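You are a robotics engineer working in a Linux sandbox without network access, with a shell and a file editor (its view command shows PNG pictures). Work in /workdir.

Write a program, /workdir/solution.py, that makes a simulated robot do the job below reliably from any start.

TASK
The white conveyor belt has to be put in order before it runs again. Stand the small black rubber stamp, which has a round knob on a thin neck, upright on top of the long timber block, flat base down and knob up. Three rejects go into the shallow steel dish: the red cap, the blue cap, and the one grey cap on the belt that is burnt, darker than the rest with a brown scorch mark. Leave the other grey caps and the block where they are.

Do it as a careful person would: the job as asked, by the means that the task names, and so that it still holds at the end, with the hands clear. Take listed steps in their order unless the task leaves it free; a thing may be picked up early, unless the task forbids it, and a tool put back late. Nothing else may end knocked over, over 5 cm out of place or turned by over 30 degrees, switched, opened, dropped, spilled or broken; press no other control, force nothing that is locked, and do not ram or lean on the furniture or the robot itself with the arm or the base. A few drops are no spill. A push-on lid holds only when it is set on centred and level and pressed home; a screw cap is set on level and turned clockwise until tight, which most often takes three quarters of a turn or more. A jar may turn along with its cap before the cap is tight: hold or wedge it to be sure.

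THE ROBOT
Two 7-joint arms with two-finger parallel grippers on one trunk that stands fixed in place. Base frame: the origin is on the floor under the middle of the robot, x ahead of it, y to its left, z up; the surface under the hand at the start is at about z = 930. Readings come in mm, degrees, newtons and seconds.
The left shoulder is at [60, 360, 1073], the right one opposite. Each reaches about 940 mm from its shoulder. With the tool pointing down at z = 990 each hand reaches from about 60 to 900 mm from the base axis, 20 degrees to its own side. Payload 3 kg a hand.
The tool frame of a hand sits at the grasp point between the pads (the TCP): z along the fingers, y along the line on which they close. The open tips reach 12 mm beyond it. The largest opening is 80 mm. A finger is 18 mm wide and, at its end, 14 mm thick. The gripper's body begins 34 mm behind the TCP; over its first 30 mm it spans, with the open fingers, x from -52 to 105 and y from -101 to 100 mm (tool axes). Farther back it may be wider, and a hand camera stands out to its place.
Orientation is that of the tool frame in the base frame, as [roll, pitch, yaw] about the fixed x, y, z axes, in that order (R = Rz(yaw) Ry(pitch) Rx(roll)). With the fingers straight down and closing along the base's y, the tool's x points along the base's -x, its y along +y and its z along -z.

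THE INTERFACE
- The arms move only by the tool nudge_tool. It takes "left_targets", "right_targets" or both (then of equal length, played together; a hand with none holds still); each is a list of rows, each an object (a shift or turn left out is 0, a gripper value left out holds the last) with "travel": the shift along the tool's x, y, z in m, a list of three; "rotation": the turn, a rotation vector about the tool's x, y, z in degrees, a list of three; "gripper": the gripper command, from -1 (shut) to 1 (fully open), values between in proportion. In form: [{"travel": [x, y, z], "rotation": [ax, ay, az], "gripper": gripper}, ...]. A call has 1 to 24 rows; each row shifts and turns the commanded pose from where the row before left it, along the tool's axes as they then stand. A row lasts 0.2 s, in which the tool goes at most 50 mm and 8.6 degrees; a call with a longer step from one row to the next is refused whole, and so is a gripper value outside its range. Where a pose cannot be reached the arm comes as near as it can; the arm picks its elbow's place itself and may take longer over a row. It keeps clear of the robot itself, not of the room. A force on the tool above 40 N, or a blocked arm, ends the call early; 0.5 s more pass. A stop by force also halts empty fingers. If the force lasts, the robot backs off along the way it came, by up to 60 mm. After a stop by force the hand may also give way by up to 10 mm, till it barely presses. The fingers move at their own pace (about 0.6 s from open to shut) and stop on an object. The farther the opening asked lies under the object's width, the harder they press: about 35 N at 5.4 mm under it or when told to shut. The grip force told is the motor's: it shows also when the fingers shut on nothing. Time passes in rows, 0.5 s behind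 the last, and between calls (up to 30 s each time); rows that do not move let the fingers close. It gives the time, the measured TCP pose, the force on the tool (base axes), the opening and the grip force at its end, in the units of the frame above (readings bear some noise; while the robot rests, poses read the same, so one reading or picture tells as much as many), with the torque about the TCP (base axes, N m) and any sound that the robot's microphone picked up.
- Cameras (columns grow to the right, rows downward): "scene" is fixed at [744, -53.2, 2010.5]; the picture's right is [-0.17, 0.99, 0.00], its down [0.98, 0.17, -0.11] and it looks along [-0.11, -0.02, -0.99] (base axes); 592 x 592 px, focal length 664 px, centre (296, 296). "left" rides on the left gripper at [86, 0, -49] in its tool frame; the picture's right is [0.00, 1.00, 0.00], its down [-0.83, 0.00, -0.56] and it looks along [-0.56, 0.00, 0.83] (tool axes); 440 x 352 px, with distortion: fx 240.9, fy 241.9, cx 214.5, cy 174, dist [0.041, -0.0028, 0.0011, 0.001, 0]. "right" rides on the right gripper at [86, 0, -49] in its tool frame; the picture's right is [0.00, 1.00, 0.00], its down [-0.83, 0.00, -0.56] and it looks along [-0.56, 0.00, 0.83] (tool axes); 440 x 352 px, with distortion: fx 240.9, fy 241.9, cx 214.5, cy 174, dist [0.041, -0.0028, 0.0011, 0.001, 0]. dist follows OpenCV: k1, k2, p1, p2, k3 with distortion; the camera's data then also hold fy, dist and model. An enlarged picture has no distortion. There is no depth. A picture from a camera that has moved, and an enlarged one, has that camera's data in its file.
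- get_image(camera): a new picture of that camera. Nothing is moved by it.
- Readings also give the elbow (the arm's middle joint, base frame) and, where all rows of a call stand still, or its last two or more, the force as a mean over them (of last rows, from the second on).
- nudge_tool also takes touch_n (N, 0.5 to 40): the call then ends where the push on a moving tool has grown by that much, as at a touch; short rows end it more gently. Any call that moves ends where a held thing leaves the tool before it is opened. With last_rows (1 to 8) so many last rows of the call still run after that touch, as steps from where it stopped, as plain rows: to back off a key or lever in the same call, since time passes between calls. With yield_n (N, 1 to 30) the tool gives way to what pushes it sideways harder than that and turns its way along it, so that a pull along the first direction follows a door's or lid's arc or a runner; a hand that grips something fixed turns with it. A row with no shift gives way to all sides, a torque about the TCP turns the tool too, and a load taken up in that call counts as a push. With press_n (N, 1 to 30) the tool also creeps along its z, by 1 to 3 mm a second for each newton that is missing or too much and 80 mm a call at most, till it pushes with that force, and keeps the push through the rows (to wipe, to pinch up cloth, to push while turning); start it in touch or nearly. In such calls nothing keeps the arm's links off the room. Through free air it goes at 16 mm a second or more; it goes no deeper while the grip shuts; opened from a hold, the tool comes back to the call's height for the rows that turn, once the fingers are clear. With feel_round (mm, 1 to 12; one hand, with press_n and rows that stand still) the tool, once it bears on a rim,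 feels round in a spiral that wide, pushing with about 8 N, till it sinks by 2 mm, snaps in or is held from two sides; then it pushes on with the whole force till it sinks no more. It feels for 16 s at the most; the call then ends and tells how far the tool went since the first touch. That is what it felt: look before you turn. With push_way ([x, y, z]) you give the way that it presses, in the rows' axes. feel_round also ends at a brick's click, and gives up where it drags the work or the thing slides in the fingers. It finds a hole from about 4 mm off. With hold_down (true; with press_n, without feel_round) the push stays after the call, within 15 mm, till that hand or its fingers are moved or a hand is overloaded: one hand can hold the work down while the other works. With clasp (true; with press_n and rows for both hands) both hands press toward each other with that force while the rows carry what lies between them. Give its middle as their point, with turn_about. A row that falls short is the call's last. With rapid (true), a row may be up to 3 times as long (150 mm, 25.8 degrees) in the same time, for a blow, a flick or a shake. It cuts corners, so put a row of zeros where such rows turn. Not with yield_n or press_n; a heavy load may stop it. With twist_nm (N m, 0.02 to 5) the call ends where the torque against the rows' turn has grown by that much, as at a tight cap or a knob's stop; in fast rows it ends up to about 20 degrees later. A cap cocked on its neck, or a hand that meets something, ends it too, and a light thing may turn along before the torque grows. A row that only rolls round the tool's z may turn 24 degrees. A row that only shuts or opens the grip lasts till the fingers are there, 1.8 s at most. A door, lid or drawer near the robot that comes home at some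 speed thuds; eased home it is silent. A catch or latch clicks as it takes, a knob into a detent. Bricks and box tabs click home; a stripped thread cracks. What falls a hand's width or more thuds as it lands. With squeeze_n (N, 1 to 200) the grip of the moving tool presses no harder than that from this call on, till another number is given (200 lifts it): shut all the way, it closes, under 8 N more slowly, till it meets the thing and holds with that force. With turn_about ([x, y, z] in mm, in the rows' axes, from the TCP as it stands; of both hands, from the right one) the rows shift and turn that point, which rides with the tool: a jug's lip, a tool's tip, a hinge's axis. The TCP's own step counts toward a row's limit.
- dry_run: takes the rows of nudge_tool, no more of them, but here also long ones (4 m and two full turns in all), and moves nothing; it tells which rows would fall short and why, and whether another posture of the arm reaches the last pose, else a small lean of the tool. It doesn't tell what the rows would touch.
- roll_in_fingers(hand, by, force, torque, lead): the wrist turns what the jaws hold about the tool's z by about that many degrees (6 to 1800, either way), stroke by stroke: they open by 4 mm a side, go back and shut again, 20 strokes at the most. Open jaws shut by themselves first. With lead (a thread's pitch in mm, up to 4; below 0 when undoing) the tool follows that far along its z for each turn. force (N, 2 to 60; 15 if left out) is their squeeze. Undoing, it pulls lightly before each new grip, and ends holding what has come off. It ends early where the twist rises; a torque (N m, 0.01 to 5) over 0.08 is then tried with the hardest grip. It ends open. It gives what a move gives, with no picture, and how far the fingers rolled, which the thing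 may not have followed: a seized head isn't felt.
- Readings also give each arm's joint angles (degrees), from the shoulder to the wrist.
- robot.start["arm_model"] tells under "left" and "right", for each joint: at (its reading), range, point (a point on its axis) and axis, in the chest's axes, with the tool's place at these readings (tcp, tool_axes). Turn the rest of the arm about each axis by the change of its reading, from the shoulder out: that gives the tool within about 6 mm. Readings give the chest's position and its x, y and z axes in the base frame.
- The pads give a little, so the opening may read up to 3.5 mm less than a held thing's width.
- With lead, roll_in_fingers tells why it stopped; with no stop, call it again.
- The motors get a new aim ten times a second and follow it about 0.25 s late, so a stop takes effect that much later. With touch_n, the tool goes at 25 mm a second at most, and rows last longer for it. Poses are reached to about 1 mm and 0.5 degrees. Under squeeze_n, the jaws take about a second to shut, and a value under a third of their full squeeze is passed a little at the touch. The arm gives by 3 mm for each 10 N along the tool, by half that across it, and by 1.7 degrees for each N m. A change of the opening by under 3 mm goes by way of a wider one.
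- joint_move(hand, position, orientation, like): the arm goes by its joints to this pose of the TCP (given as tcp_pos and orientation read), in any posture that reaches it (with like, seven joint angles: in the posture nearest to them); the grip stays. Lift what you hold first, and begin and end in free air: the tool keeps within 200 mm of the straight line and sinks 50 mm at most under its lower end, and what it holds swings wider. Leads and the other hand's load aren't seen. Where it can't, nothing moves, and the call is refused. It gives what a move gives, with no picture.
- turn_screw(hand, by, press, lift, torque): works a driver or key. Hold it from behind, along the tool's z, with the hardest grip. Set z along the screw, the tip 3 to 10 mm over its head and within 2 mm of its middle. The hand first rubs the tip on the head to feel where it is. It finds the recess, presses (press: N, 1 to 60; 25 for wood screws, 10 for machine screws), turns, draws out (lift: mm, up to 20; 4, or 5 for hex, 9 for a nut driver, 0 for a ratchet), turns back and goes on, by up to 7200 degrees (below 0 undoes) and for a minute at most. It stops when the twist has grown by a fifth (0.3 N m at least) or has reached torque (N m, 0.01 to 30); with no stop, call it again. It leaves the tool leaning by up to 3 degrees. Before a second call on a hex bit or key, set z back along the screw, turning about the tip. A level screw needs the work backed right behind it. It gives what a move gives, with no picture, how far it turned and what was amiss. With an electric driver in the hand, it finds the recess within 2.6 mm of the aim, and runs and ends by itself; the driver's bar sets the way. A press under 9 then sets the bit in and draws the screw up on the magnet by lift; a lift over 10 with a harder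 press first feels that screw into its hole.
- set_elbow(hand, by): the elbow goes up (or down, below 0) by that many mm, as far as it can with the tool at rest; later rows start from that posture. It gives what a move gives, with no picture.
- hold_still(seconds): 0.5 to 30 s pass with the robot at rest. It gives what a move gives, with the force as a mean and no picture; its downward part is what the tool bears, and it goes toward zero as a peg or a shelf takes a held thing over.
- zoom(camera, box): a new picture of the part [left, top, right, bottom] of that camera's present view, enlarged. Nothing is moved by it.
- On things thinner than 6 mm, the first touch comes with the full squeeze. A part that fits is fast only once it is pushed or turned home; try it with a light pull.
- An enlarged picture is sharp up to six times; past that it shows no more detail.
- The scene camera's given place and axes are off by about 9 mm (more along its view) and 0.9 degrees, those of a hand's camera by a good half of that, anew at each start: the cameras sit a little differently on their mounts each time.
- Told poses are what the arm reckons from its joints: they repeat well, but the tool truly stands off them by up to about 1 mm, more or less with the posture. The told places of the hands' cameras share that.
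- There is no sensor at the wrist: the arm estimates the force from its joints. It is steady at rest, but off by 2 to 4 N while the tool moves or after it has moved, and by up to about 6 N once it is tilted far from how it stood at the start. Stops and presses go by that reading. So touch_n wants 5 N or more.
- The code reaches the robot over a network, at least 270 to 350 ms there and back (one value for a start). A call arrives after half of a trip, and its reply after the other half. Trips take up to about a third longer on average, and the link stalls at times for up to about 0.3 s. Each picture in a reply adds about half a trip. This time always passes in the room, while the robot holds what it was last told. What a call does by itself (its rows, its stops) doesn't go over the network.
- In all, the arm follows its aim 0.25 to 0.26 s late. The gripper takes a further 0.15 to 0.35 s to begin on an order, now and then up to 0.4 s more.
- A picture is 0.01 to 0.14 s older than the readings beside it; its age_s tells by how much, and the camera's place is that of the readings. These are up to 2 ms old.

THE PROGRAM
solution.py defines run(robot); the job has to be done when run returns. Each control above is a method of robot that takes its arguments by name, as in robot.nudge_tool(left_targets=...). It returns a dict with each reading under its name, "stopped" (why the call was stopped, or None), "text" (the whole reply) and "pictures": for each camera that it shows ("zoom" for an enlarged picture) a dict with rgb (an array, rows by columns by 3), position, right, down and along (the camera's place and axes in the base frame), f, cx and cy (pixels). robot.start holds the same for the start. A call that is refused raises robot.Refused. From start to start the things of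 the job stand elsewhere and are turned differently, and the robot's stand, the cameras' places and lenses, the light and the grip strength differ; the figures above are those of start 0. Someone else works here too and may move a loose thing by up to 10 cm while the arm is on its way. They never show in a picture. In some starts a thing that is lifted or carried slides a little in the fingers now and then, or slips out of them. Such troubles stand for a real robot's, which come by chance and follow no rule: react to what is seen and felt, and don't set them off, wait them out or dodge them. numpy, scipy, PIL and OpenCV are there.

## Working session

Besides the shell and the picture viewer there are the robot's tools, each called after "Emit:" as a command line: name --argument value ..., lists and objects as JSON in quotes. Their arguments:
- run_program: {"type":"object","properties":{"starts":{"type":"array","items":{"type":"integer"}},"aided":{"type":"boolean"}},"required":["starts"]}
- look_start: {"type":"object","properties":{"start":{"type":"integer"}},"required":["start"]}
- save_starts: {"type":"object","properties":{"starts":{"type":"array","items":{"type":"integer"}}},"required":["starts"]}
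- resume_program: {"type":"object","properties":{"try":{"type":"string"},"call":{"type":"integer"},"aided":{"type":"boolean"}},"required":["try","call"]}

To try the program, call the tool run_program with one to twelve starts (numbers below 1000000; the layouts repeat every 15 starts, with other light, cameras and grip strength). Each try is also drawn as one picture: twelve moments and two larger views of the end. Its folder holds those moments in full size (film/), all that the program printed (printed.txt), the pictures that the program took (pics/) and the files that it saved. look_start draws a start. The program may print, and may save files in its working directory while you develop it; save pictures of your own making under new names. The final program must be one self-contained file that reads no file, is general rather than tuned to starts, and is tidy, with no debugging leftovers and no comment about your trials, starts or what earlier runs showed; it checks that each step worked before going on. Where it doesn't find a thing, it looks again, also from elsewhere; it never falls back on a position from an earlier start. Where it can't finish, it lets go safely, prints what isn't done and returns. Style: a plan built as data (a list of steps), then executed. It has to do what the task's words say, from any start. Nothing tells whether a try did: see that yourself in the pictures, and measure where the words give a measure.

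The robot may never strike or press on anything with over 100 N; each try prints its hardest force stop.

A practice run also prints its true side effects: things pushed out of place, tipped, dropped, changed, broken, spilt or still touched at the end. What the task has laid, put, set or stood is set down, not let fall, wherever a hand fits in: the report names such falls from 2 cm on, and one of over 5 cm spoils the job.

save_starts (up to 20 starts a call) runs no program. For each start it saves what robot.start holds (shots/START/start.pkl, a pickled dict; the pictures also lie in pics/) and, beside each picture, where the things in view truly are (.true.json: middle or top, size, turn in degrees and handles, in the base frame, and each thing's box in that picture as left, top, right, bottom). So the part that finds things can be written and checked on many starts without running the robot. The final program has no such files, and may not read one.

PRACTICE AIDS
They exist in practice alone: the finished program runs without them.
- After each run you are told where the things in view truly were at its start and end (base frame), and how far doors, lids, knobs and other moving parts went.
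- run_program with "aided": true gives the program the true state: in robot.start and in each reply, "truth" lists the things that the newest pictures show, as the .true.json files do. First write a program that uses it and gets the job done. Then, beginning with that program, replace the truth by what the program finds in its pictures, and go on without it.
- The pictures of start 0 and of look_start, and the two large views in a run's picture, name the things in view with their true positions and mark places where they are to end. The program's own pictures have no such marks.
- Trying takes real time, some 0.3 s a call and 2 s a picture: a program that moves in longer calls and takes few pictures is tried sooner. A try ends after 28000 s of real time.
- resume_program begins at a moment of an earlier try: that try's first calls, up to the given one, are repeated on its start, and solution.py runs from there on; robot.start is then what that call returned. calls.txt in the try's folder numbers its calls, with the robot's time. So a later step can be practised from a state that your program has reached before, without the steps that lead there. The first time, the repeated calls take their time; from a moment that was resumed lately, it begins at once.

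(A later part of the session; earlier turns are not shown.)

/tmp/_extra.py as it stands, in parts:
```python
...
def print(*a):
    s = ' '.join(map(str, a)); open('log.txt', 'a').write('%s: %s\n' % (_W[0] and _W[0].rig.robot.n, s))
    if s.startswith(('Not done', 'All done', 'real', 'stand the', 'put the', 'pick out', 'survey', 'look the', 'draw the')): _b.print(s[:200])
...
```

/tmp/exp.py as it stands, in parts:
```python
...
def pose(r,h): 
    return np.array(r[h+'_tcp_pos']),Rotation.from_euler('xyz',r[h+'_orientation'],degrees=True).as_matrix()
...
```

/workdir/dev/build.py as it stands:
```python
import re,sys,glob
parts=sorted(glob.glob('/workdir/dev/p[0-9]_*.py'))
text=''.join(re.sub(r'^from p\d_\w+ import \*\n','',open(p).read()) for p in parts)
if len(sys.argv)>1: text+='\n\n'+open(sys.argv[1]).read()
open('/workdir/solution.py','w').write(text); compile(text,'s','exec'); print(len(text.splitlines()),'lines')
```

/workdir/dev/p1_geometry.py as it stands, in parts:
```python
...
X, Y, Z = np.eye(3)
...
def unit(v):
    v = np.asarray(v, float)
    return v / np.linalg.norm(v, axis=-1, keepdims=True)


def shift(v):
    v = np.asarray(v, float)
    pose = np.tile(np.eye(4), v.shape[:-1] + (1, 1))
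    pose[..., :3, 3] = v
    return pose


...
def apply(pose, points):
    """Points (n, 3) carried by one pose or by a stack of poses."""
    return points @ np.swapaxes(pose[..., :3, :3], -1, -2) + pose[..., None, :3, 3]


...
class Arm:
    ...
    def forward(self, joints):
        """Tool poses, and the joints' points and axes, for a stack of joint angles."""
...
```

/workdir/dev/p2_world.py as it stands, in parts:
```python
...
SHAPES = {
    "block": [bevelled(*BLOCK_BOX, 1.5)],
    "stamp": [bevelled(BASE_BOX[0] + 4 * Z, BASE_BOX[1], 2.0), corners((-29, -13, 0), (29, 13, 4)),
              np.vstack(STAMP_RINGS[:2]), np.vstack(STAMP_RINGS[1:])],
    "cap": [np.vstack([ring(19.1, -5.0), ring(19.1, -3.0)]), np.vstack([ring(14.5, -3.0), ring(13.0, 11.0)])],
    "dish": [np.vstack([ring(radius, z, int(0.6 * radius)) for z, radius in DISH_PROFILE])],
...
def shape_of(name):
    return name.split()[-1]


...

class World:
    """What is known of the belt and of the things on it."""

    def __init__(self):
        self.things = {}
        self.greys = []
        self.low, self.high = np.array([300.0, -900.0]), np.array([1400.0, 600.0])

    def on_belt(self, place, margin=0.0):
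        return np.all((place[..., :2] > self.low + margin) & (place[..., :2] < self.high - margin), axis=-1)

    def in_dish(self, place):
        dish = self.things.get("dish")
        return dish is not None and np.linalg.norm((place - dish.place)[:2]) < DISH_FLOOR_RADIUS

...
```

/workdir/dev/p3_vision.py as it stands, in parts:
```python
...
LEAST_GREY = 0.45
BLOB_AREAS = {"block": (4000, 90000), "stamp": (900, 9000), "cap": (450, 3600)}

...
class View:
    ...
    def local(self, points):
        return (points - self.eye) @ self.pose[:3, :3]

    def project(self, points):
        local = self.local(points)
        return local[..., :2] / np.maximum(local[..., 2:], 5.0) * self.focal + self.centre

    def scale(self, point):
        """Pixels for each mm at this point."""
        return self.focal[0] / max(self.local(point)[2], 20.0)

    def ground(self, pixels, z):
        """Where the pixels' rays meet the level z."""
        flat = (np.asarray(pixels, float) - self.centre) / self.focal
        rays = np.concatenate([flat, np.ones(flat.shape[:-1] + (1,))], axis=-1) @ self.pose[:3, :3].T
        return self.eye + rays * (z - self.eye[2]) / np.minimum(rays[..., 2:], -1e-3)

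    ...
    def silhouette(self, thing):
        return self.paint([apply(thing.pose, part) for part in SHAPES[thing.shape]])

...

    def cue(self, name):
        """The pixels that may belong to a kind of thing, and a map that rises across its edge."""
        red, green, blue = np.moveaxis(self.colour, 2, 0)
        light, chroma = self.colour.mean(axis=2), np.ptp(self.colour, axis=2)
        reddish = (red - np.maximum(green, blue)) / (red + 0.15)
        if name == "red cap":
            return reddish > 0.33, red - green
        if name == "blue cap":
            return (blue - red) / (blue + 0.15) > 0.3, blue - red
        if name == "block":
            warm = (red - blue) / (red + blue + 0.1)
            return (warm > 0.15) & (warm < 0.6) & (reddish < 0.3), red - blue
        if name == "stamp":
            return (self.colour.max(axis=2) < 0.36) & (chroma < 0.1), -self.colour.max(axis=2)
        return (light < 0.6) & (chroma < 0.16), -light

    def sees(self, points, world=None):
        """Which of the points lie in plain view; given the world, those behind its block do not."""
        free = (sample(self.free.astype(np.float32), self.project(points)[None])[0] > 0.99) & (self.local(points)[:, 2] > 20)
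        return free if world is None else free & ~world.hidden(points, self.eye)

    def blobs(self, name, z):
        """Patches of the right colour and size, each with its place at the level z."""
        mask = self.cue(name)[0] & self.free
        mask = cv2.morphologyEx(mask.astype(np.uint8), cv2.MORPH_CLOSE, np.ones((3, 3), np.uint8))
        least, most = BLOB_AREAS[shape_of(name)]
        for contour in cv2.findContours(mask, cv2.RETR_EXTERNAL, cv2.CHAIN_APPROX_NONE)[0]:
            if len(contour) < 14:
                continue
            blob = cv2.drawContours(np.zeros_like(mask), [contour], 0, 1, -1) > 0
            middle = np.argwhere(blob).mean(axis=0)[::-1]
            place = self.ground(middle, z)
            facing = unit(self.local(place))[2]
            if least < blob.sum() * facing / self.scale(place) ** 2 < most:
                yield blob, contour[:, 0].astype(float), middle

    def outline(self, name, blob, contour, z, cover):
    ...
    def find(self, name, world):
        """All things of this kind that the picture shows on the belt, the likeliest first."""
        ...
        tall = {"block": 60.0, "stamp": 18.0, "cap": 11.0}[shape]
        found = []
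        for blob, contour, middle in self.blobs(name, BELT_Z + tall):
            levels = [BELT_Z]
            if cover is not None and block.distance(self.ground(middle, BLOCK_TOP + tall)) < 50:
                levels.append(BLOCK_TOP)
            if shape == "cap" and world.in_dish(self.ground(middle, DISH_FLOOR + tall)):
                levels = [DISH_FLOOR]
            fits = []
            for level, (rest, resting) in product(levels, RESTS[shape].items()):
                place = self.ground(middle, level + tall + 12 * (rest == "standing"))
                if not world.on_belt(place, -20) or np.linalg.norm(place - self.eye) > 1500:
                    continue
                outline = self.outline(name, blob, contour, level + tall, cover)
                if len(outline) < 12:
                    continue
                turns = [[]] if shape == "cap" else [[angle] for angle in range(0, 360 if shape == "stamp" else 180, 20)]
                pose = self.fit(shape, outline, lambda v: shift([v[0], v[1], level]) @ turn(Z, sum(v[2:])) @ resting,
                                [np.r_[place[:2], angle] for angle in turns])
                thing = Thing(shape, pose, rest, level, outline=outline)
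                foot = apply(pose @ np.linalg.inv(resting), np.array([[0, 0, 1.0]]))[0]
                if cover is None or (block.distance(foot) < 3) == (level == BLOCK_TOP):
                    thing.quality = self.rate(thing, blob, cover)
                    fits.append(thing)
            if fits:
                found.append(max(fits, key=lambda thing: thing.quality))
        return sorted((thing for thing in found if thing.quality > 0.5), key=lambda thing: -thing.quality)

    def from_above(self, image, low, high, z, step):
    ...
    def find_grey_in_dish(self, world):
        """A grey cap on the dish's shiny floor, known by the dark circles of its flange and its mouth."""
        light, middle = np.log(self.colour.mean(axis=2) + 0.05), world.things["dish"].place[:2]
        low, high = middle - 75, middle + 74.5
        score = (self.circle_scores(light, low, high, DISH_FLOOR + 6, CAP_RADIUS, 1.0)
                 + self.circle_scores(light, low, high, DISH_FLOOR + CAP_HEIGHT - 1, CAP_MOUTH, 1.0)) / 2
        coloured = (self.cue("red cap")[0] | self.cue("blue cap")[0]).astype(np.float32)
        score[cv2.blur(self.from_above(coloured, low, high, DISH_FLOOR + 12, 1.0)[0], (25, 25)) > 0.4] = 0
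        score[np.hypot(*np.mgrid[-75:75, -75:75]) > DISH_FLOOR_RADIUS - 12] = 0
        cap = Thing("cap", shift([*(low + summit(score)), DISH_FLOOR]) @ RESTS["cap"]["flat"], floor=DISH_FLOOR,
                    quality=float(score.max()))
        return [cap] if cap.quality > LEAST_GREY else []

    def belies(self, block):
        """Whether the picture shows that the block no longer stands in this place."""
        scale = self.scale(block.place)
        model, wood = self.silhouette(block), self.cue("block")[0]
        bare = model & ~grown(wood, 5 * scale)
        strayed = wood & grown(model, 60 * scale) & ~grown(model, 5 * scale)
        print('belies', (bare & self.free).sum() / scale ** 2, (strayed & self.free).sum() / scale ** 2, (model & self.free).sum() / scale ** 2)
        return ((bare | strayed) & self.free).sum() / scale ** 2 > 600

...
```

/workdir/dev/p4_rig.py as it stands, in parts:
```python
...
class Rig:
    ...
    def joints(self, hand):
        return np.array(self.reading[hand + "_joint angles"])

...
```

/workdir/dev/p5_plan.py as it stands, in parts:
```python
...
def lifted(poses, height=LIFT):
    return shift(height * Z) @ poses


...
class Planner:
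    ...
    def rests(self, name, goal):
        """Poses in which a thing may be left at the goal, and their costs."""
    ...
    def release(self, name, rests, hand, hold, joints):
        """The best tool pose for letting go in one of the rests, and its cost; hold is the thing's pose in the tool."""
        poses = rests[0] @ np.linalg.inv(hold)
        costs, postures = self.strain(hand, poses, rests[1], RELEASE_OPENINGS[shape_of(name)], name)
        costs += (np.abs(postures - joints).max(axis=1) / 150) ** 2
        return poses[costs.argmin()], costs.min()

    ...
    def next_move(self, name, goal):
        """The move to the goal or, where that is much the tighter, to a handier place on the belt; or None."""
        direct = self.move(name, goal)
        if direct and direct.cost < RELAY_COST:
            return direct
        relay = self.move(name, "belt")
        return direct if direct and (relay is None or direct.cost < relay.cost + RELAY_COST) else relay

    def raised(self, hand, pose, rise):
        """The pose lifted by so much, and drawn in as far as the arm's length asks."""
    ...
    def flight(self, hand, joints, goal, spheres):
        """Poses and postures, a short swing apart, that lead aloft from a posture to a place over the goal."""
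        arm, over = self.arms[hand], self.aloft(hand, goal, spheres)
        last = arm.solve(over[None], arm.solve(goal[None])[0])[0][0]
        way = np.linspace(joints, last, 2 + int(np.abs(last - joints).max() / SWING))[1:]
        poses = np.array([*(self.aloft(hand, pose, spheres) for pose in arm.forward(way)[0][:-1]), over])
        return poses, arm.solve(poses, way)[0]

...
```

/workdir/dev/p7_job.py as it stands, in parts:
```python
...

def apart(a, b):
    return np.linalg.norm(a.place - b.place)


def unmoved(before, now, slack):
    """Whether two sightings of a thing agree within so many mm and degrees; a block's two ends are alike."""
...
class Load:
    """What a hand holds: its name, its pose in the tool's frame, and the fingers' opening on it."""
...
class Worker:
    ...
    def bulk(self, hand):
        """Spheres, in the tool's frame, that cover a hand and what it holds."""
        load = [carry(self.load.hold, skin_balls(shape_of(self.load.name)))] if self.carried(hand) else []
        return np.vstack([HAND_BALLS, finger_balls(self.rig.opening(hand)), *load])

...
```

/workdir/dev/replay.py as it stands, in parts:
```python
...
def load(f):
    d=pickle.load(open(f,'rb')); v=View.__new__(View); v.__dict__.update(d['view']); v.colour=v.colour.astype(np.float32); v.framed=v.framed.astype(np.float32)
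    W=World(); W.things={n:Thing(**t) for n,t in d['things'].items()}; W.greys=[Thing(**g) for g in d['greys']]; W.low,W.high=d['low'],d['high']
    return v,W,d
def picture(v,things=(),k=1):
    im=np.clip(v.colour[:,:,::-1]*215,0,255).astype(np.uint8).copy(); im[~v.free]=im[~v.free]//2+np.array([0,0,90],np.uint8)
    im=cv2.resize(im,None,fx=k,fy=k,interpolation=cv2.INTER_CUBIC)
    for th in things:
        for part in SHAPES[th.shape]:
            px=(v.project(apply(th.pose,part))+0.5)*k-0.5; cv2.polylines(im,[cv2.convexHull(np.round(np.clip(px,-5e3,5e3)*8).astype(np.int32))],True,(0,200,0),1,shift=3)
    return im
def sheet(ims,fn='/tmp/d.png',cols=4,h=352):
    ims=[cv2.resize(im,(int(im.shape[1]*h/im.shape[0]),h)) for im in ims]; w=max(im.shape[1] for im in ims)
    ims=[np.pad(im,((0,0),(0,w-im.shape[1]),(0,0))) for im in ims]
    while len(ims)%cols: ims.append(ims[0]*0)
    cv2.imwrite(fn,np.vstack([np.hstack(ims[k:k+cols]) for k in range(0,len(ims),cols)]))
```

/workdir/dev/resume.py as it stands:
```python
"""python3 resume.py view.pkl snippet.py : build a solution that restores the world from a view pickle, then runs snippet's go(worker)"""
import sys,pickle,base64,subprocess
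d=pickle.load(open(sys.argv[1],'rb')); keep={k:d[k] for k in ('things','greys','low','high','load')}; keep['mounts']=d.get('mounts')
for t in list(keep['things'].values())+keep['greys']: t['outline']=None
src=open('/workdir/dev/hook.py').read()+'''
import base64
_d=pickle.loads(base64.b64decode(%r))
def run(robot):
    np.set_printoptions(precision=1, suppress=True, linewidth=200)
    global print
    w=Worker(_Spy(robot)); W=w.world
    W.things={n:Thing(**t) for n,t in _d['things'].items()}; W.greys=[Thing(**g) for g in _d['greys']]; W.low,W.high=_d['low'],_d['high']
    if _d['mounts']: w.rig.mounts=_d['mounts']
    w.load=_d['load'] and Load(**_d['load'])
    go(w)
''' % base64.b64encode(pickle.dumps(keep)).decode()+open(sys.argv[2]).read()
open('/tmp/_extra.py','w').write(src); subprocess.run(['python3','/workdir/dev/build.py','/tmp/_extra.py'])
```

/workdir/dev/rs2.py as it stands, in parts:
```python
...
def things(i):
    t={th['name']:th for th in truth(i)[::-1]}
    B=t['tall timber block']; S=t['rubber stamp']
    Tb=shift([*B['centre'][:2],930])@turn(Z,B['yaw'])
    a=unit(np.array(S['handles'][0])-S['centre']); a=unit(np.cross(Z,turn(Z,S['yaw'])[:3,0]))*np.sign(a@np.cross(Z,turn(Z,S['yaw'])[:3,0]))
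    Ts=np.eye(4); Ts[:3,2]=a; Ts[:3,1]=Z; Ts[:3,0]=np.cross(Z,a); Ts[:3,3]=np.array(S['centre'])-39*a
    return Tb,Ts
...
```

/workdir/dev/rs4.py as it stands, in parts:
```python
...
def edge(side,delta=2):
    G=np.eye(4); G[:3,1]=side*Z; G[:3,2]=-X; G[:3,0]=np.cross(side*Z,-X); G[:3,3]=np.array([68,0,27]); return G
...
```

Emit:
resume_program --try "013_start2" --call 60

```text
start 2: the program ran to its end; ended at 127 s after 9 calls; force stops 0; side effects: stamp is still touched; picture: runs/015_start2/film.png
truly, at the start (base frame, mm): rubber stamp middle [878.0, -122.0, 945.0], turned 13.0 degrees; tall timber block middle [857.0, -27.0, 975.0], turned 13.0 degrees; moulded cap middle [640.0, -77.0, 941.0], turned -120.0 degrees; steel parts dish middle [500.0, -457.0, 951.0], turned -4.0 degrees; moulded cap middle [636.0, 217.0, 941.0], turned -27.0 degrees; burnt cap middle [817.0, -283.0, 942.0], turned 150.0 degrees
truly, at the end (base frame, mm): rubber stamp middle [820.0, -136.0, 1184.0], turned 12.0 degrees; tall timber block middle [857.0, -27.0, 975.0], turned 13.0 degrees; moulded cap middle [640.0, -77.0, 941.0], turned -120.0 degrees; steel parts dish middle [500.0, -457.0, 951.0], turned -4.0 degrees; moulded cap middle [636.0, 217.0, 941.0], turned -27.0 degrees; burnt cap middle [817.0, -283.0, 942.0], turned 150.0 degrees; moulded cap middle [919.0, -262.0, 942.0], turned 85.0 degrees; moulded cap middle [1033.0, -177.0, 942.0], turned 110.0 degrees; moulded cap middle [813.0, -377.0, 942.0], turned 170.0 degrees; moulded cap middle [920.0, -369.0, 942.0], turned 125.0 degrees; moulded cap middle [1035.0, -266.0, 942.0], turned 95.0 degrees; moulded cap middle [1037.0, -334.0, 942.0], turned 105.0 degrees; moulded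 cap middle [1145.0, -174.0, 942.0], turned 160.0 degrees
[ 13.6  41.9   2.8  44.4  -2.6  78.9 -87.7] [[   0.2   -0.9    0.3  822.4]
 [  -1.    -0.2    0.1 -158.8]
 [   0.    -0.3   -1.  1182.6]
 [   0.     0.     0.     1. ]] [-164.  -99. -164.    6. -164.  -33. -209.] [164.  99. 164. 174. 164. 179. 119.]
[ 800.9 -113.7 1184. ] [ 0.1  0.4 -0.9] [  4.8  39.2  15.3  51.7  13.   75.8 -44.5] (np.float64(0.0006957566345604745), np.float64(4.5552455805079864e-05))
   dry every row is in reach
[ 792.6  -74.6 1210.3] [ 0.   0.7 -0.7] [-3.3 41.  27.7 53.7 27.9 73.   0. ] (np.float64(0.02417598509667125), np.float64(0.0022849525451721143))
   dry right hand would fall short: row 1 (row 1: the arm is stretched; short by 87.0 mm and 98.0 degrees; another posture of the arm reaches the last pose)
[ 801.   -47.9 1230.5] [ 0.   0.9 -0.3] [-9.5 46.  39.4 55.3 41.7 67.3 43.2] (np.float64(0.013180432099321614), np.float64(0.001514491164205338))
   dry right hand would fall short: row 1 (row 1: the arm is stretched; short by 120.0 mm and 153.0 degrees; another posture of the arm reaches the last pose)
[ 798.1  -48.3 1270. ] [0. 1. 0.] [-18.4  47.1  51.9  63.4  57.7  61.2  83.5] (np.float64(1.41451845057072e-09), np.float64(4.817856051851573e-10))
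   dry right hand would fall short: row 1 (row 1: joint 2, 7 at its end (1 is at the shoulder); short by 17.0 mm and 21.0 degrees; another posture of the arm reaches the last pose)
True [ 13.7  43.7   2.8  39.7  -2.6  81.6 -87.8]
False [ 13.7  43.7   2.8  39.7  -2.6  81.6 -87.8]
False [ 13.7  43.7   2.8  39.7  -2.6  81.6 -87.8]
False [ 13.7  43.7   2.8  39.7  -2.6  81.6 -87.8]
solution.py:1629: UserWarning: Gimbal lock detected. Setting third angle to zero since it is not possible to uniquely determine all angles.
  go(w)
False [ 13.7  43.7   2.8  39.7  -2.6  81.6 -87.8]
```

```bash
cd /workdir/dev; cat > /tmp/s.py <<'E'
def go(w):
    P=_b.print; rig=w.rig; h='right'; pl=w.planner; arm=rig.arms[h]
    j0=rig.joints(h); p0=rig.pose(h)
    def jm(p,like):
        kw=dict(hand=h,position=p[:3,3].tolist(),orientation=Rotation.from_matrix(p[:3,:3]).as_euler('xyz',degrees=True).tolist())
        if like is not None: kw['like']=like.tolist()
        try: rig.reading=rig.robot.r.joint_move(**kw); return 'ok',rig.joints(h),rig.reading['text'][:0]
        except rig.robot.Refused as e: return str(e)
    j1=np.array([4.8,39.2,15.3,51.7,13.,75.8,-44.5])
    for f in (0.2,0.5,1.0):
        j=j0+f*(j1-j0); p=arm.forward(j[None])[0][0]
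        r=jm(p,j); P(f,'like',r)
        if r[0]!='ok': P(f,'cur',jm(p,rig.joints(h))); P(f,'none',jm(p,None))
        P('back',jm(p0,j0))
    for k in range(7):
        for sg in (1,-1):
            j=j0.copy(); j[k]+=sg*15; p=arm.forward(j[None])[0][0]
            if p[2,3]<1150: continue
            r=jm(p,j); P(k,sg,p[:3,3],r)
            if r[0]=='ok': P('   back',jm(p0,j0))
E
python3 resume.py ../runs/013_start2/view055.pkl /tmp/s.py
```

```text
1649 lines
```

Emit:
resume_program --try "013_start2" --call 60

```text
start 2: the program ran to its end; ended at 171 s after 30 calls; force stops 0; side effects: stamp is still touched; picture: runs/016_start2/film.png
truly, at the start (base frame, mm): rubber stamp middle [878.0, -122.0, 945.0], turned 13.0 degrees; tall timber block middle [857.0, -27.0, 975.0], turned 13.0 degrees; moulded cap middle [640.0, -77.0, 941.0], turned -120.0 degrees; steel parts dish middle [500.0, -457.0, 951.0], turned -4.0 degrees; moulded cap middle [636.0, 217.0, 941.0], turned -27.0 degrees; burnt cap middle [817.0, -283.0, 942.0], turned 150.0 degrees
truly, at the end (base frame, mm): rubber stamp middle [820.0, -136.0, 1170.0], turned 11.0 degrees; tall timber block middle [857.0, -27.0, 975.0], turned 13.0 degrees; moulded cap middle [640.0, -77.0, 941.0], turned -120.0 degrees; steel parts dish middle [500.0, -457.0, 951.0], turned -4.0 degrees; moulded cap middle [636.0, 217.0, 941.0], turned -27.0 degrees; burnt cap middle [817.0, -283.0, 942.0], turned 150.0 degrees; moulded cap middle [919.0, -262.0, 942.0], turned 85.0 degrees; moulded cap middle [1033.0, -177.0, 942.0], turned 110.0 degrees; moulded cap middle [813.0, -377.0, 942.0], turned 170.0 degrees; moulded cap middle [920.0, -369.0, 942.0], turned 125.0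 degrees; moulded cap middle [1035.0, -266.0, 942.0], turned 95.0 degrees; moulded cap middle [1037.0, -334.0, 942.0], turned 105.0 degrees; moulded cap middle [1145.0, -174.0, 942.0], turned 160.0 degrees
6.4,   1.7,  78. , -79.6]), '')
back ('ok', array([ 13.6,  42.1,   2.9,  44.1,  -2.7,  78.9, -87.4]), '')
0.5 like ('ok', array([  8.8,  40.9,   9.7,  47.5,   5. ,  77.8, -65.9]), '')
back ('ok', array([ 11.2,  41.8,   7.8,  45. ,  -6.2,  78.5, -86.7]), '')
1.0 like ('ok', array([  5.9,  38.9,  13.3,  51.8,  14.5,  75.8, -45.3]), '')
back ('ok', array([ 12.9,  42. ,   4.2,  44.5,  -3.6,  78.9, -87.2]), '')
0 1 [ 744.2   31.7 1182.8] ('ok', array([ 28.4,  41.9,   3.3,  44.5,  -2.8,  78.9, -87.4]), '')
   back ('ok', array([ 14.9,  42.5,   0.1,  43.4,  -0.7,  79.5, -88.4]), '')
0 -1 [ 848.4 -362.9 1182.7] ('ok', array([ -1.1,  42.5,   2. ,  43.4,  -2.1,  79.4, -88. ]), '')
   back ('ok', array([ 11.8,  42.1,   6.3,  44.2,  -5.2,  79. , -86.8]), '')
1 -1 [ 768.6 -171.7 1383. ] ('ok', array([ 11.1,  27. ,   7.3,  44.7,  -5.2,  78.7, -86.8]), '')
   back ('ok', array([ 11.6,  42.3,   7.1,  44.2,  -5.8,  78.8, -86.6]), '')
2 1 [ 775.5  -34.  1197.3] ('ok', array([ 15.5,  42.1,  14. ,  43.6,  -0.1,  79.3, -88.5]), '')
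   back ('ok', array([ 11.3,  41.8,   7.7,  45. ,  -6.1,  78.6, -86.8]), '')
2 -1 [ 844.1 -290.7 1191.5] ('ok', array([ 13.3,  41.7, -11.4,  44.9,  -3.2,  78.5, -87.4]), '')
   back ('ok', array([ 13.5,  41.9,   3.2,  44.5,  -2.8,  78.7, -87.4]), '')
3 -1 [ 824.1 -162.9 1318.6] ('ok', array([ 13.6,  42.5,   3.1,  28.4,  -2.9,  79.4, -87.5]), '')
   back ('ok', array([ 13.2,  41.7,   3.5,  44.8,  -3.1,  78.5, -87.4]), '')
4 1 [ 809.  -112.4 1188.5] ('ok', array([ 12.9,  41.7,   4.2,  44.7,  11.3,  78.6, -87.4]), '')
   back ('ok', array([ 13.1,  41.9,   3.7,  44.4,  -3.2,  78.9, -87.5]), '')
4 -1 [ 834.8 -205.2 1189.7] ('ok', array([ 13.8,  41.6,   2.4,  45. , -17.6,  78.5, -87.5]), '')
   back ('ok', array([ 13.1,  41.6,   3.8,  44.9,  -3.3,  78.6, -87.4]), '')
5 1 [ 773.6 -172.7 1153.1] ('ok', array([ 13. ,  41.4,   3.9,  45.3,  -3.2,  93.4, -87.6]), '')
   back ('ok', array([ 13. ,  41.7,   4.1,  44.8,  -3.7,  78.7, -87.4]), '')
5 -1 [ 861.9 -147.2 1224.5] ('ok', array([ 12.9,  41.8,   4.3,  44.6,  -4. ,  63.8, -87.1]), '')
   back ('ok', array([ 12.7,  42.2,   4.5,  43.8,  -3.6,  79.2, -87.3]), '')
6 1 [ 822.3 -158.8 1182.7] ('ok', array([ 13.7,  41.6,   2.6,  44.8,  -2.7,  78.5, -72.9]), '')
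   back ('ok', array([ 12.6,  42.2,   4.7,  43.8,  -3.8,  79.2, -87.2]), '')
6 -1 [ 822.3 -158.7 1182.7] ('ok', array([  11.6,   41.8,    6.7,   44.8,   -5.1,   78.7, -101.9]), '')
   back ('ok', array([ 12.6,  42.3,   4.8,  43.7,  -4.1,  79.4, -87.5]), '')
```

```bash
cd /workdir/dev; cat > /tmp/s.py <<'E'
def go(w):
    P=_b.print; rig=w.rig; h='right'; pl=w.planner; arm=rig.arms[h]
    j0=rig.joints(h); p0=rig.pose(h)
    def jm(p,like,rnd=None):
        kw=dict(hand=h,position=p[:3,3].tolist(),orientation=Rotation.from_matrix(p[:3,:3]).as_euler('xyz',degrees=True).tolist())
        if like is not None: kw['like']=like.tolist()
        if rnd: kw={k:(np.round(v,1).tolist() if k!='hand' else v) for k,v in kw.items()}
        try: rig.reading=rig.robot.r.joint_move(**kw); return 'ok',rig.joints(h)
        except rig.robot.Refused as e: return 'no',str(e)[:10]
    m=pl.next_move('stamp','block'); hold=np.linalg.inv(m.grasp)@w.world.things['stamp'].pose
    w.load=Load(h,'stamp',hold,28.2)
    rel,c=pl.release('stamp',pl.rests('stamp','block'),h,hold,rig.joints(h))
    goal=pl.raised(h,rel,90)
    poses,js=pl.flight(h,rig.joints(h),goal,w.bulk(h))
    p,j=poses[0],js[0]
    for label,a in (('same',(p,j)),('same',(p,j)),('round',(p,j,1)),('cur',(p,j0)),('none',(p,None)),('up10',(lifted(p,10),j)),('in10',(shift(-10*X)@p,j)),('half',(arm.forward(((j+j0)/2)[None])[0][0],(j+j0)/2)),('same',(p,j))):
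        r=jm(*a); P(label,r)
        if r[0]=='ok': P('  back',jm(p0,j0))
    for p,j in zip(poses,js): P(jm(p,j))
E
python3 resume.py ../runs/013_start2/view055.pkl /tmp/s.py
```

```text
1648 lines
```

Emit:
resume_program --try "013_start2" --call 60

```text
start 2: the program ran to its end; ended at 175 s after 21 calls; force stops 0; side effects: stamp is still touched; picture: runs/017_start2/film.png
truly, at the start (base frame, mm): rubber stamp middle [878.0, -122.0, 945.0], turned 13.0 degrees; tall timber block middle [857.0, -27.0, 975.0], turned 13.0 degrees; moulded cap middle [640.0, -77.0, 941.0], turned -120.0 degrees; steel parts dish middle [500.0, -457.0, 951.0], turned -4.0 degrees; moulded cap middle [636.0, 217.0, 941.0], turned -27.0 degrees; burnt cap middle [817.0, -283.0, 942.0], turned 150.0 degrees
truly, at the end (base frame, mm): rubber stamp middle [799.0, -35.0, 1246.0], turned 163.0 degrees; tall timber block middle [857.0, -27.0, 975.0], turned 13.0 degrees; moulded cap middle [640.0, -77.0, 941.0], turned -120.0 degrees; steel parts dish middle [500.0, -457.0, 951.0], turned -4.0 degrees; moulded cap middle [636.0, 217.0, 941.0], turned -27.0 degrees; burnt cap middle [817.0, -283.0, 942.0], turned 150.0 degrees; moulded cap middle [919.0, -262.0, 942.0], turned 85.0 degrees; moulded cap middle [1033.0, -177.0, 942.0], turned 110.0 degrees
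same ('ok', array([  5.7,  39.1,  13.7,  51.6,  14.2,  76. , -44.9]))
  back ('ok', array([ 12.5,  42.1,   5.3,  44.2,  -4.6,  79.1, -86.9]))
same ('ok', array([  5.3,  39.5,  14.4,  51.1,  13.8,  76.4, -45. ]))
  back ('ok', array([ 13. ,  42.2,   4. ,  44. ,  -3.2,  79. , -87.6]))
round ('ok', array([  5.6,  39.5,  13.9,  51.1,  14.1,  76.3, -44.8]))
  back ('ok', array([ 13.4,  42.1,   3.2,  44.2,  -2.7,  78.9, -87.6]))
cur ('ok', array([ 14.2,  39. ,  -2.2,  50.5,  24.9,  78.1, -48.4]))
  back ('ok', array([ 13.7,  41.4,   2.5,  45.3,  -2.4,  78.2, -87.8]))
none ('ok', array([ 15.4,  39. ,  -4.4,  50.6,  26.1,  78.2, -48.6]))
  back ('ok', array([ 13.3,  41.9,   3.4,  44.5,  -3.2,  78.7, -87.3]))
up10 ('no', 'it found n')
in10 ('ok', array([  5.7,  35.7,  12.8,  57.1,  15.6,  74.1, -45.9]))
  back ('ok', array([ 12.4,  41.8,   5.2,  44.8,  -4.2,  78.6, -87.2]))
half ('ok', array([ 10.1,  40.7,   7.3,  47.6,   6.4,  77.7, -66.6]))
  back ('ok', array([ 12.2,  41.5,   5.5,  45.3,  -4.5,  78.3, -87.1]))
same ('ok', array([  5.8,  38.8,  13.5,  52.1,  14.2,  75.6, -45. ]))
  back ('ok', array([ 12.2,  42.5,   5.7,  43.5,  -4.5,  79.3, -87.2]))
('ok', array([  5.1,  39.4,  14.8,  51.3,  13.1,  76.3, -44.4]))
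('ok', array([-2.3, 40.9, 25.8, 53.4, 29.3, 73.4, -0.4]))
('ok', array([-9.6, 45.8, 39.4, 55.6, 41.9, 67.2, 43.1]))
solution.py:1629: UserWarning: Gimbal lock detected. Setting third angle to zero since it is not possible to uniquely determine all angles.
  go(w)
('ok', array([-18. ,  46.7,  50.9,  63.4,  58.8,  61.4,  83.1]))
```

```bash
cd /workdir/dev; cat > /tmp/v4.py <<'E'
from replay import *
fs=[(2,152),(2,205),(2,218),(8,234),(13,211),(6,207),(5,408),(1,237),(1,252),(13,234),(6,232),(8,249)]
ims=[]
for s,n in fs:
    v,W,d=load(f'/workdir/runs/013_start{s}/view{n:03d}.pkl')
    c0=W.things['burnt cap']
    f=[c for c in v.find('grey cap',W) if apart(c,c0)<30]
    if W.in_dish(c0.place): f=v.find_grey_in_dish(W)
    im=picture(v,f[:1],4)
    c=(v.project(c0.place)*4).astype(int); im=np.pad(im,((400,400),(400,400),(0,0)))[c[1]+200:c[1]+600,c[0]+200:c[0]+600].copy()
    cv2.putText(im,f'{s}:{n} {f and round(f[0].quality,2)}',(5,20),0,0.7,(255,0,255),2); ims.append(im)
sheet(ims,'/tmp/d.png',4,380)
E
./py /tmp/v4.py
```

```text
(no output)
```

View /tmp/d.png

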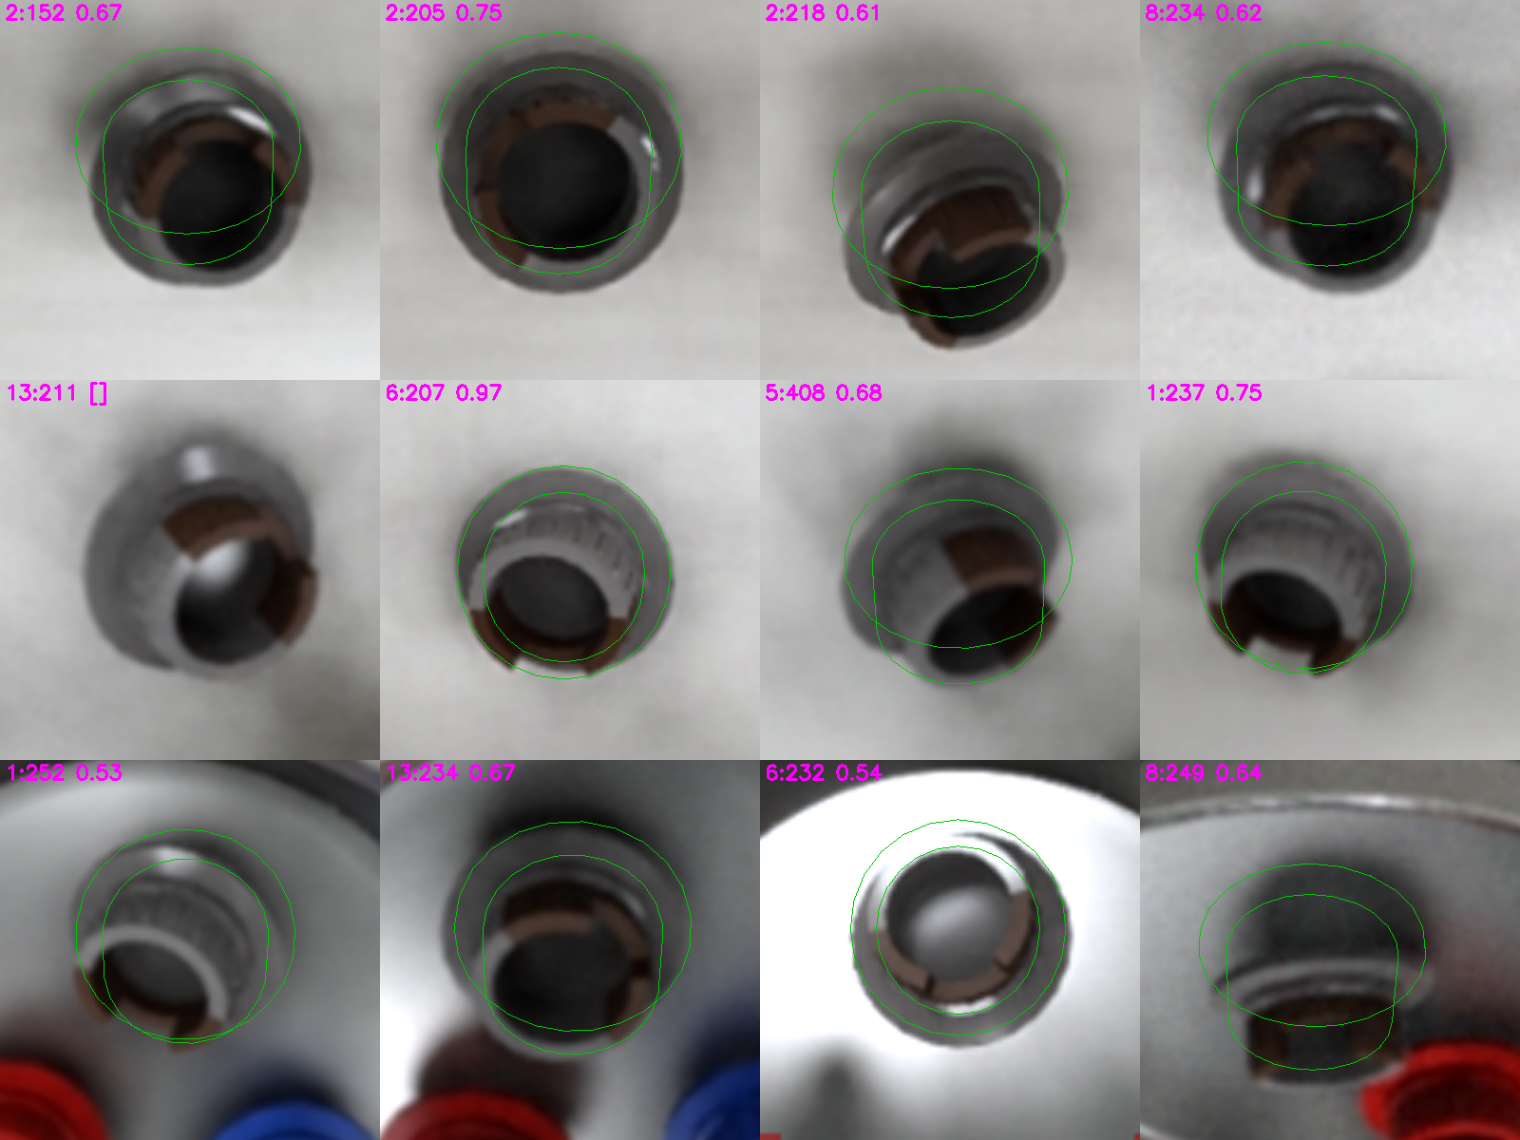

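```bash
cd /workdir/dev; cp -r /workdir/dev /tmp/dev_013; python3 - <<'E'
import re
s=open('p3_vision.py').read()
s=s.replace('''BLOB_AREAS = {''','''LEAST_QUALITY = {"block": 0.5, "stamp": 0.62, "cap": 0.5}
DARKNESSES = {"stamp": (1.0, 0.7, 0.48), "grey cap": (1.0, 0.8)}
BLOB_AREAS = {''')
s=s.replace('''    def cue(self, name):
        """The pixels that may belong to a kind of thing, and a map that rises across its edge."""''','''    def cue(self, name, darkness=1.0):
        """The pixels that may belong to a kind of thing, and a map that rises across its edge."""''')
s=s.replace("(self.colour.max(axis=2) < 0.36) &","(self.colour.max(axis=2) < 0.36 * darkness) &").replace("return (light < 0.6) & (chroma","return (light < 0.6 * darkness) & (chroma")
s=s.replace('''        """Patches of the right colour and size, each with its place at the level z."""
        mask = self.cue(name)[0] & self.free
        mask = cv2.morphologyEx(mask.astype(np.uint8), cv2.MORPH_CLOSE, np.ones((3, 3), np.uint8))
        least, most = BLOB_AREAS[shape_of(name)]
        for contour in cv2.findContours(mask, cv2.RETR_EXTERNAL, cv2.CHAIN_APPROX_NONE)[0]:
            if len(contour) < 14:
                continue
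            blob = cv2.drawContours(np.zeros_like(mask), [contour], 0, 1, -1) > 0
            middle = np.argwhere(blob).mean(axis=0)[::-1]
            place = self.ground(middle, z)
            facing = unit(self.local(place))[2]
            if least < blob.sum() * facing / self.scale(place) ** 2 < most:
                yield blob, contour[:, 0].astype(float), middle
''','''        """Patches of the right colour, and of the right size at the level z.

        Dark things are cut out at several shades, as their shadows may be nearly as dark.
        """
        least, most = BLOB_AREAS[shape_of(name)]
        for darkness in DARKNESSES.get(name, [1.0]):
            mask = (self.cue(name, darkness)[0] & self.free).astype(np.uint8)
            mask = cv2.morphologyEx(mask, cv2.MORPH_CLOSE, np.ones((3, 3), np.uint8))
            for contour in cv2.findContours(mask, cv2.RETR_EXTERNAL, cv2.CHAIN_APPROX_NONE)[0]:
                if len(contour) < 14:
                    continue
                blob = cv2.drawContours(np.zeros_like(mask), [contour], 0, 1, -1) > 0
                middle = np.argwhere(blob).mean(axis=0)[::-1]
                place = self.ground(middle, z)
                if least < blob.sum() * unit(self.local(place))[2] / self.scale(place) ** 2 < most:
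                    yield blob, contour[:, 0].astype(float), middle
''')
s=s.replace("if not world.on_belt(place, -20) or np.linalg.norm(place - self.eye) > 1500:","if not world.on_belt(place, -20) or unit(self.eye - place)[2] < 0.25:")
s=s.replace('''            fits = []
            for level''','''            for level''')
s=s.replace('''                    fits.append(thing)
            if fits:
                found.append(max(fits, key=lambda thing: thing.quality))
        return sorted((thing for thing in found if thing.quality > 0.5), key=lambda thing: -thing.quality)
''','''                    found.append(thing)
        distinct = []
        for thing in sorted(found, key=lambda thing: -thing.quality):
            if thing.quality > LEAST_QUALITY[shape] and all(apart(thing, other) > 25 for other in distinct):
                distinct.append(thing)
        return distinct
''')
s=s.replace("        print('belies', (bare & self.free).sum() / scale ** 2, (strayed & self.free).sum() / scale ** 2, (model & self.free).sum() / scale ** 2)\n","")
open('p3_vision.py','w').write(s)
s=open('p7_job.py').read()
s=s.replace('''def apart(a, b):
    return np.linalg.norm(a.place - b.place)


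''','')
open('p7_job.py','w').write(s)
s=open('p2_world.py').read()
s=s.replace('''class World:''','''def apart(a, b):
    return np.linalg.norm(a.place - b.place)


class World:''')
open('p2_world.py','w').write(s)
E
grep -h belies ../runs/01[23]_*/log.txt | awk '{printf "%d/%d ", $3,$4}'; echo
cat > /tmp/v5.py <<'E'
from replay import *
import sys
name=sys.argv[1]
for s in sys.argv[2:]:
    out=[]
    for f in sorted(glob.glob(f'/workdir/runs/013_start{s}/view*.pkl')):
        v,W,d=load(f)
        if name not in W.things: continue
        if d['load'] and d['load']['name']==name: continue
        e=W.things[name]
        if W.in_dish(e.place): continue
        vis=v.sees(apply(e.pose,np.vstack(SHAPES[e.shape])),W).mean()
        fd=v.find('grey cap' if name=='burnt cap' else name,W)
        if name=='burnt cap': fd=[c for c in fd if apart(c,e)<25]
        if vis>0.3 or fd: out.append(f"{f[-7:-4]}{v.camera[0]}:"+(' '.join(f"{t.rest[:2]}{t.quality:.2f}/{apart(t,e):.0f}" for t in fd[:2]) if fd else f'MISS({vis:.1f})'))
    print(s,' | '.join(out),flush=True)
E
(./py /tmp/v5.py stamp 1 2 4 5 6 7 > /tmp/a.txt &  ./py /tmp/v5.py stamp 8 9 10 11 12 13 > /tmp/b.txt; wait); cat /tmp/a.txt /tmp/b.txt
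```

```text
0/27 0/0 0/32 0/38 0/0 0/0 0/0 0/0 0/0 0/0 
1 047s:ly0.94/1 | 066s:ly0.97/1 | 069s:pr0.67/16 st0.65/120 | 071s:pr0.90/28 st0.67/101 | 089s:ly0.94/12 | 093r:ly0.83/7 ly0.70/465 | 124r:ly0.80/3 ly0.65/465 | 155r:ly0.79/1 pr0.67/459 | 256s:ly0.93/3 | 258s:ly0.90/3
2 047s:ly0.88/1 | 055r:ly0.90/2 pr0.63/64 | 080l:ly0.89/1 | 097l:MISS(1.0) | 100l:st0.91/1 | 105r:st0.94/2 pr0.70/54 | 171s:st0.91/1 | 173s:st1.00/1
4 047s:ly0.86/0 | 056r:ly0.97/1 pr0.70/66 | 064l:ly0.98/0 | 089r:st0.74/1
5 046s:ly0.98/1 | 069s:ly0.97/111 | 089s:ly0.98/52 | 093r:ly0.78/48 | 115r:ly0.71/2 | 119r:st0.74/547 | 143r:MISS(0.8) | 148s:ly0.98/3 | 172s:ly0.99/0 | 175s:ly0.95/0 | 177s:MISS(1.0) | 192l:MISS(1.0) | 195l:MISS(1.0) | 198s:ly0.96/239 | 203r:ly0.82/1 | 213l:MISS(0.5) | 231s:MISS(1.0) | 251s:ly0.90/108 | 256r:ly0.82/108 | 265r:ly0.65/3 | 287r:ly0.74/3 | 293r:ly0.78/2 | 302s:MISS(1.0) | 305s:st0.71/61 | 308s:MISS(1.0) | 326s:ly0.94/52 | 331l:ly0.95/51 | 340l:ly0.99/1 | 358l:MISS(1.0) | 364l:st0.97/1 pr0.77/575 | 434s:st0.99/1 | 436s:st1.00/1
6 046s:MISS(1.0) | 052l:ly0.71/1 | 057l:ly0.85/1 | 066r:ly0.92/1 | 071s:MISS(1.0) | 077l:ly0.95/16 | 085l:ly0.84/16 | 092r:ly0.83/16 | 097s:MISS(1.0) | 117l:MISS(1.0) | 125l:st0.99/17 | 236s:st0.95/1 | 238s:st1.00/1
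7 047s:ly0.80/1 | 054l:ly0.86/1 | 060l:ly0.82/1 | 066l:ly0.87/2 | 070s:ly0.75/1 | 075l:ly0.90/1 | 095l:st0.93/1 | 163s:st0.90/1 | 165s:st1.00/1
8 047s:ly0.74/1 | 052l:MISS(1.0) | 058l:ly0.77/1 | 066l:ly0.79/1 | 070s:ly0.73/1 | 088l:st0.92/2 pr0.69/108 | 104r:pr0.67/430 pr0.63/484 | 254s:st0.74/14 | 256s:st0.85/13
9 047s:ly0.86/1 | 055l:ly0.91/2 | 060l:ly0.83/0 | 067l:ly0.89/2 | 087l:st0.99/1 | 145r:ly0.68/462 | 156s:st0.95/1 | 158s:st0.95/1
10 048s:ly0.92/1 | 065s:ly0.87/0 | 090s:ly0.93/1 | 106s:pr0.68/118 st0.64/159 | 129s:ly0.94/9
11 046s:ly0.89/1 | 054l:ly0.94/2 | 059l:ly0.87/1 | 081l:st0.87/1 | 096l:ly0.67/362 | 151s:st0.88/1 | 153s:st0.92/1
12 046s:ly0.92/1 | 053r:ly0.95/2 | 070r:st0.99/2 | 138s:st0.94/2 | 140s:st0.93/2
13 047s:ly0.96/1 | 071s:ly0.90/26 | 089s:ly0.90/205 | 094l:ly0.94/206 | 116s:MISS(1.0) | 134s:ly0.92/24 | 139l:ly0.97/26 | 146l:ly0.92/1 | 162l:st0.93/2 | 238s:st0.93/0 | 240s:st1.00/0
```

```bash
cd /workdir/dev; cat > /tmp/v6.py <<'E'
from replay import *
fs=[(1,93,1),(5,119,0),(5,364,1),(8,104,0),(9,145,0),(11,96,0),(2,55,1),(8,88,1),(6,46,0),(8,52,0),(5,143,0),(8,70,0)]
ims=[]
for s,n,k in fs:
    v,W,d=load(f'/workdir/runs/013_start{s}/view{n:03d}.pkl')
    f=v.find('stamp',W)[k:k+1]; t=(f or [W.things['stamp']])[0]
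    z=int(np.clip(300/(100*v.scale(t.place)),2,7))
    im=picture(v,f,z)
    c=(v.project(apply(t.pose,35*Z[None])[0])*z).astype(int); im=np.pad(im,((400,400),(400,400),(0,0)))[c[1]+200:c[1]+600,c[0]+200:c[0]+600].copy()
    m=v.silhouette(t)&v.free
    cv2.putText(im,f'{s}:{n} {f and round(float(f[0].quality),2)} {np.median(v.colour.max(2)[m]):.2f}',(5,20),0,0.7,(255,0,255),2); ims.append(im)
sheet(ims,'/tmp/d.png',4,380)
E
./py /tmp/v6.py
```

```text
(no output)
```

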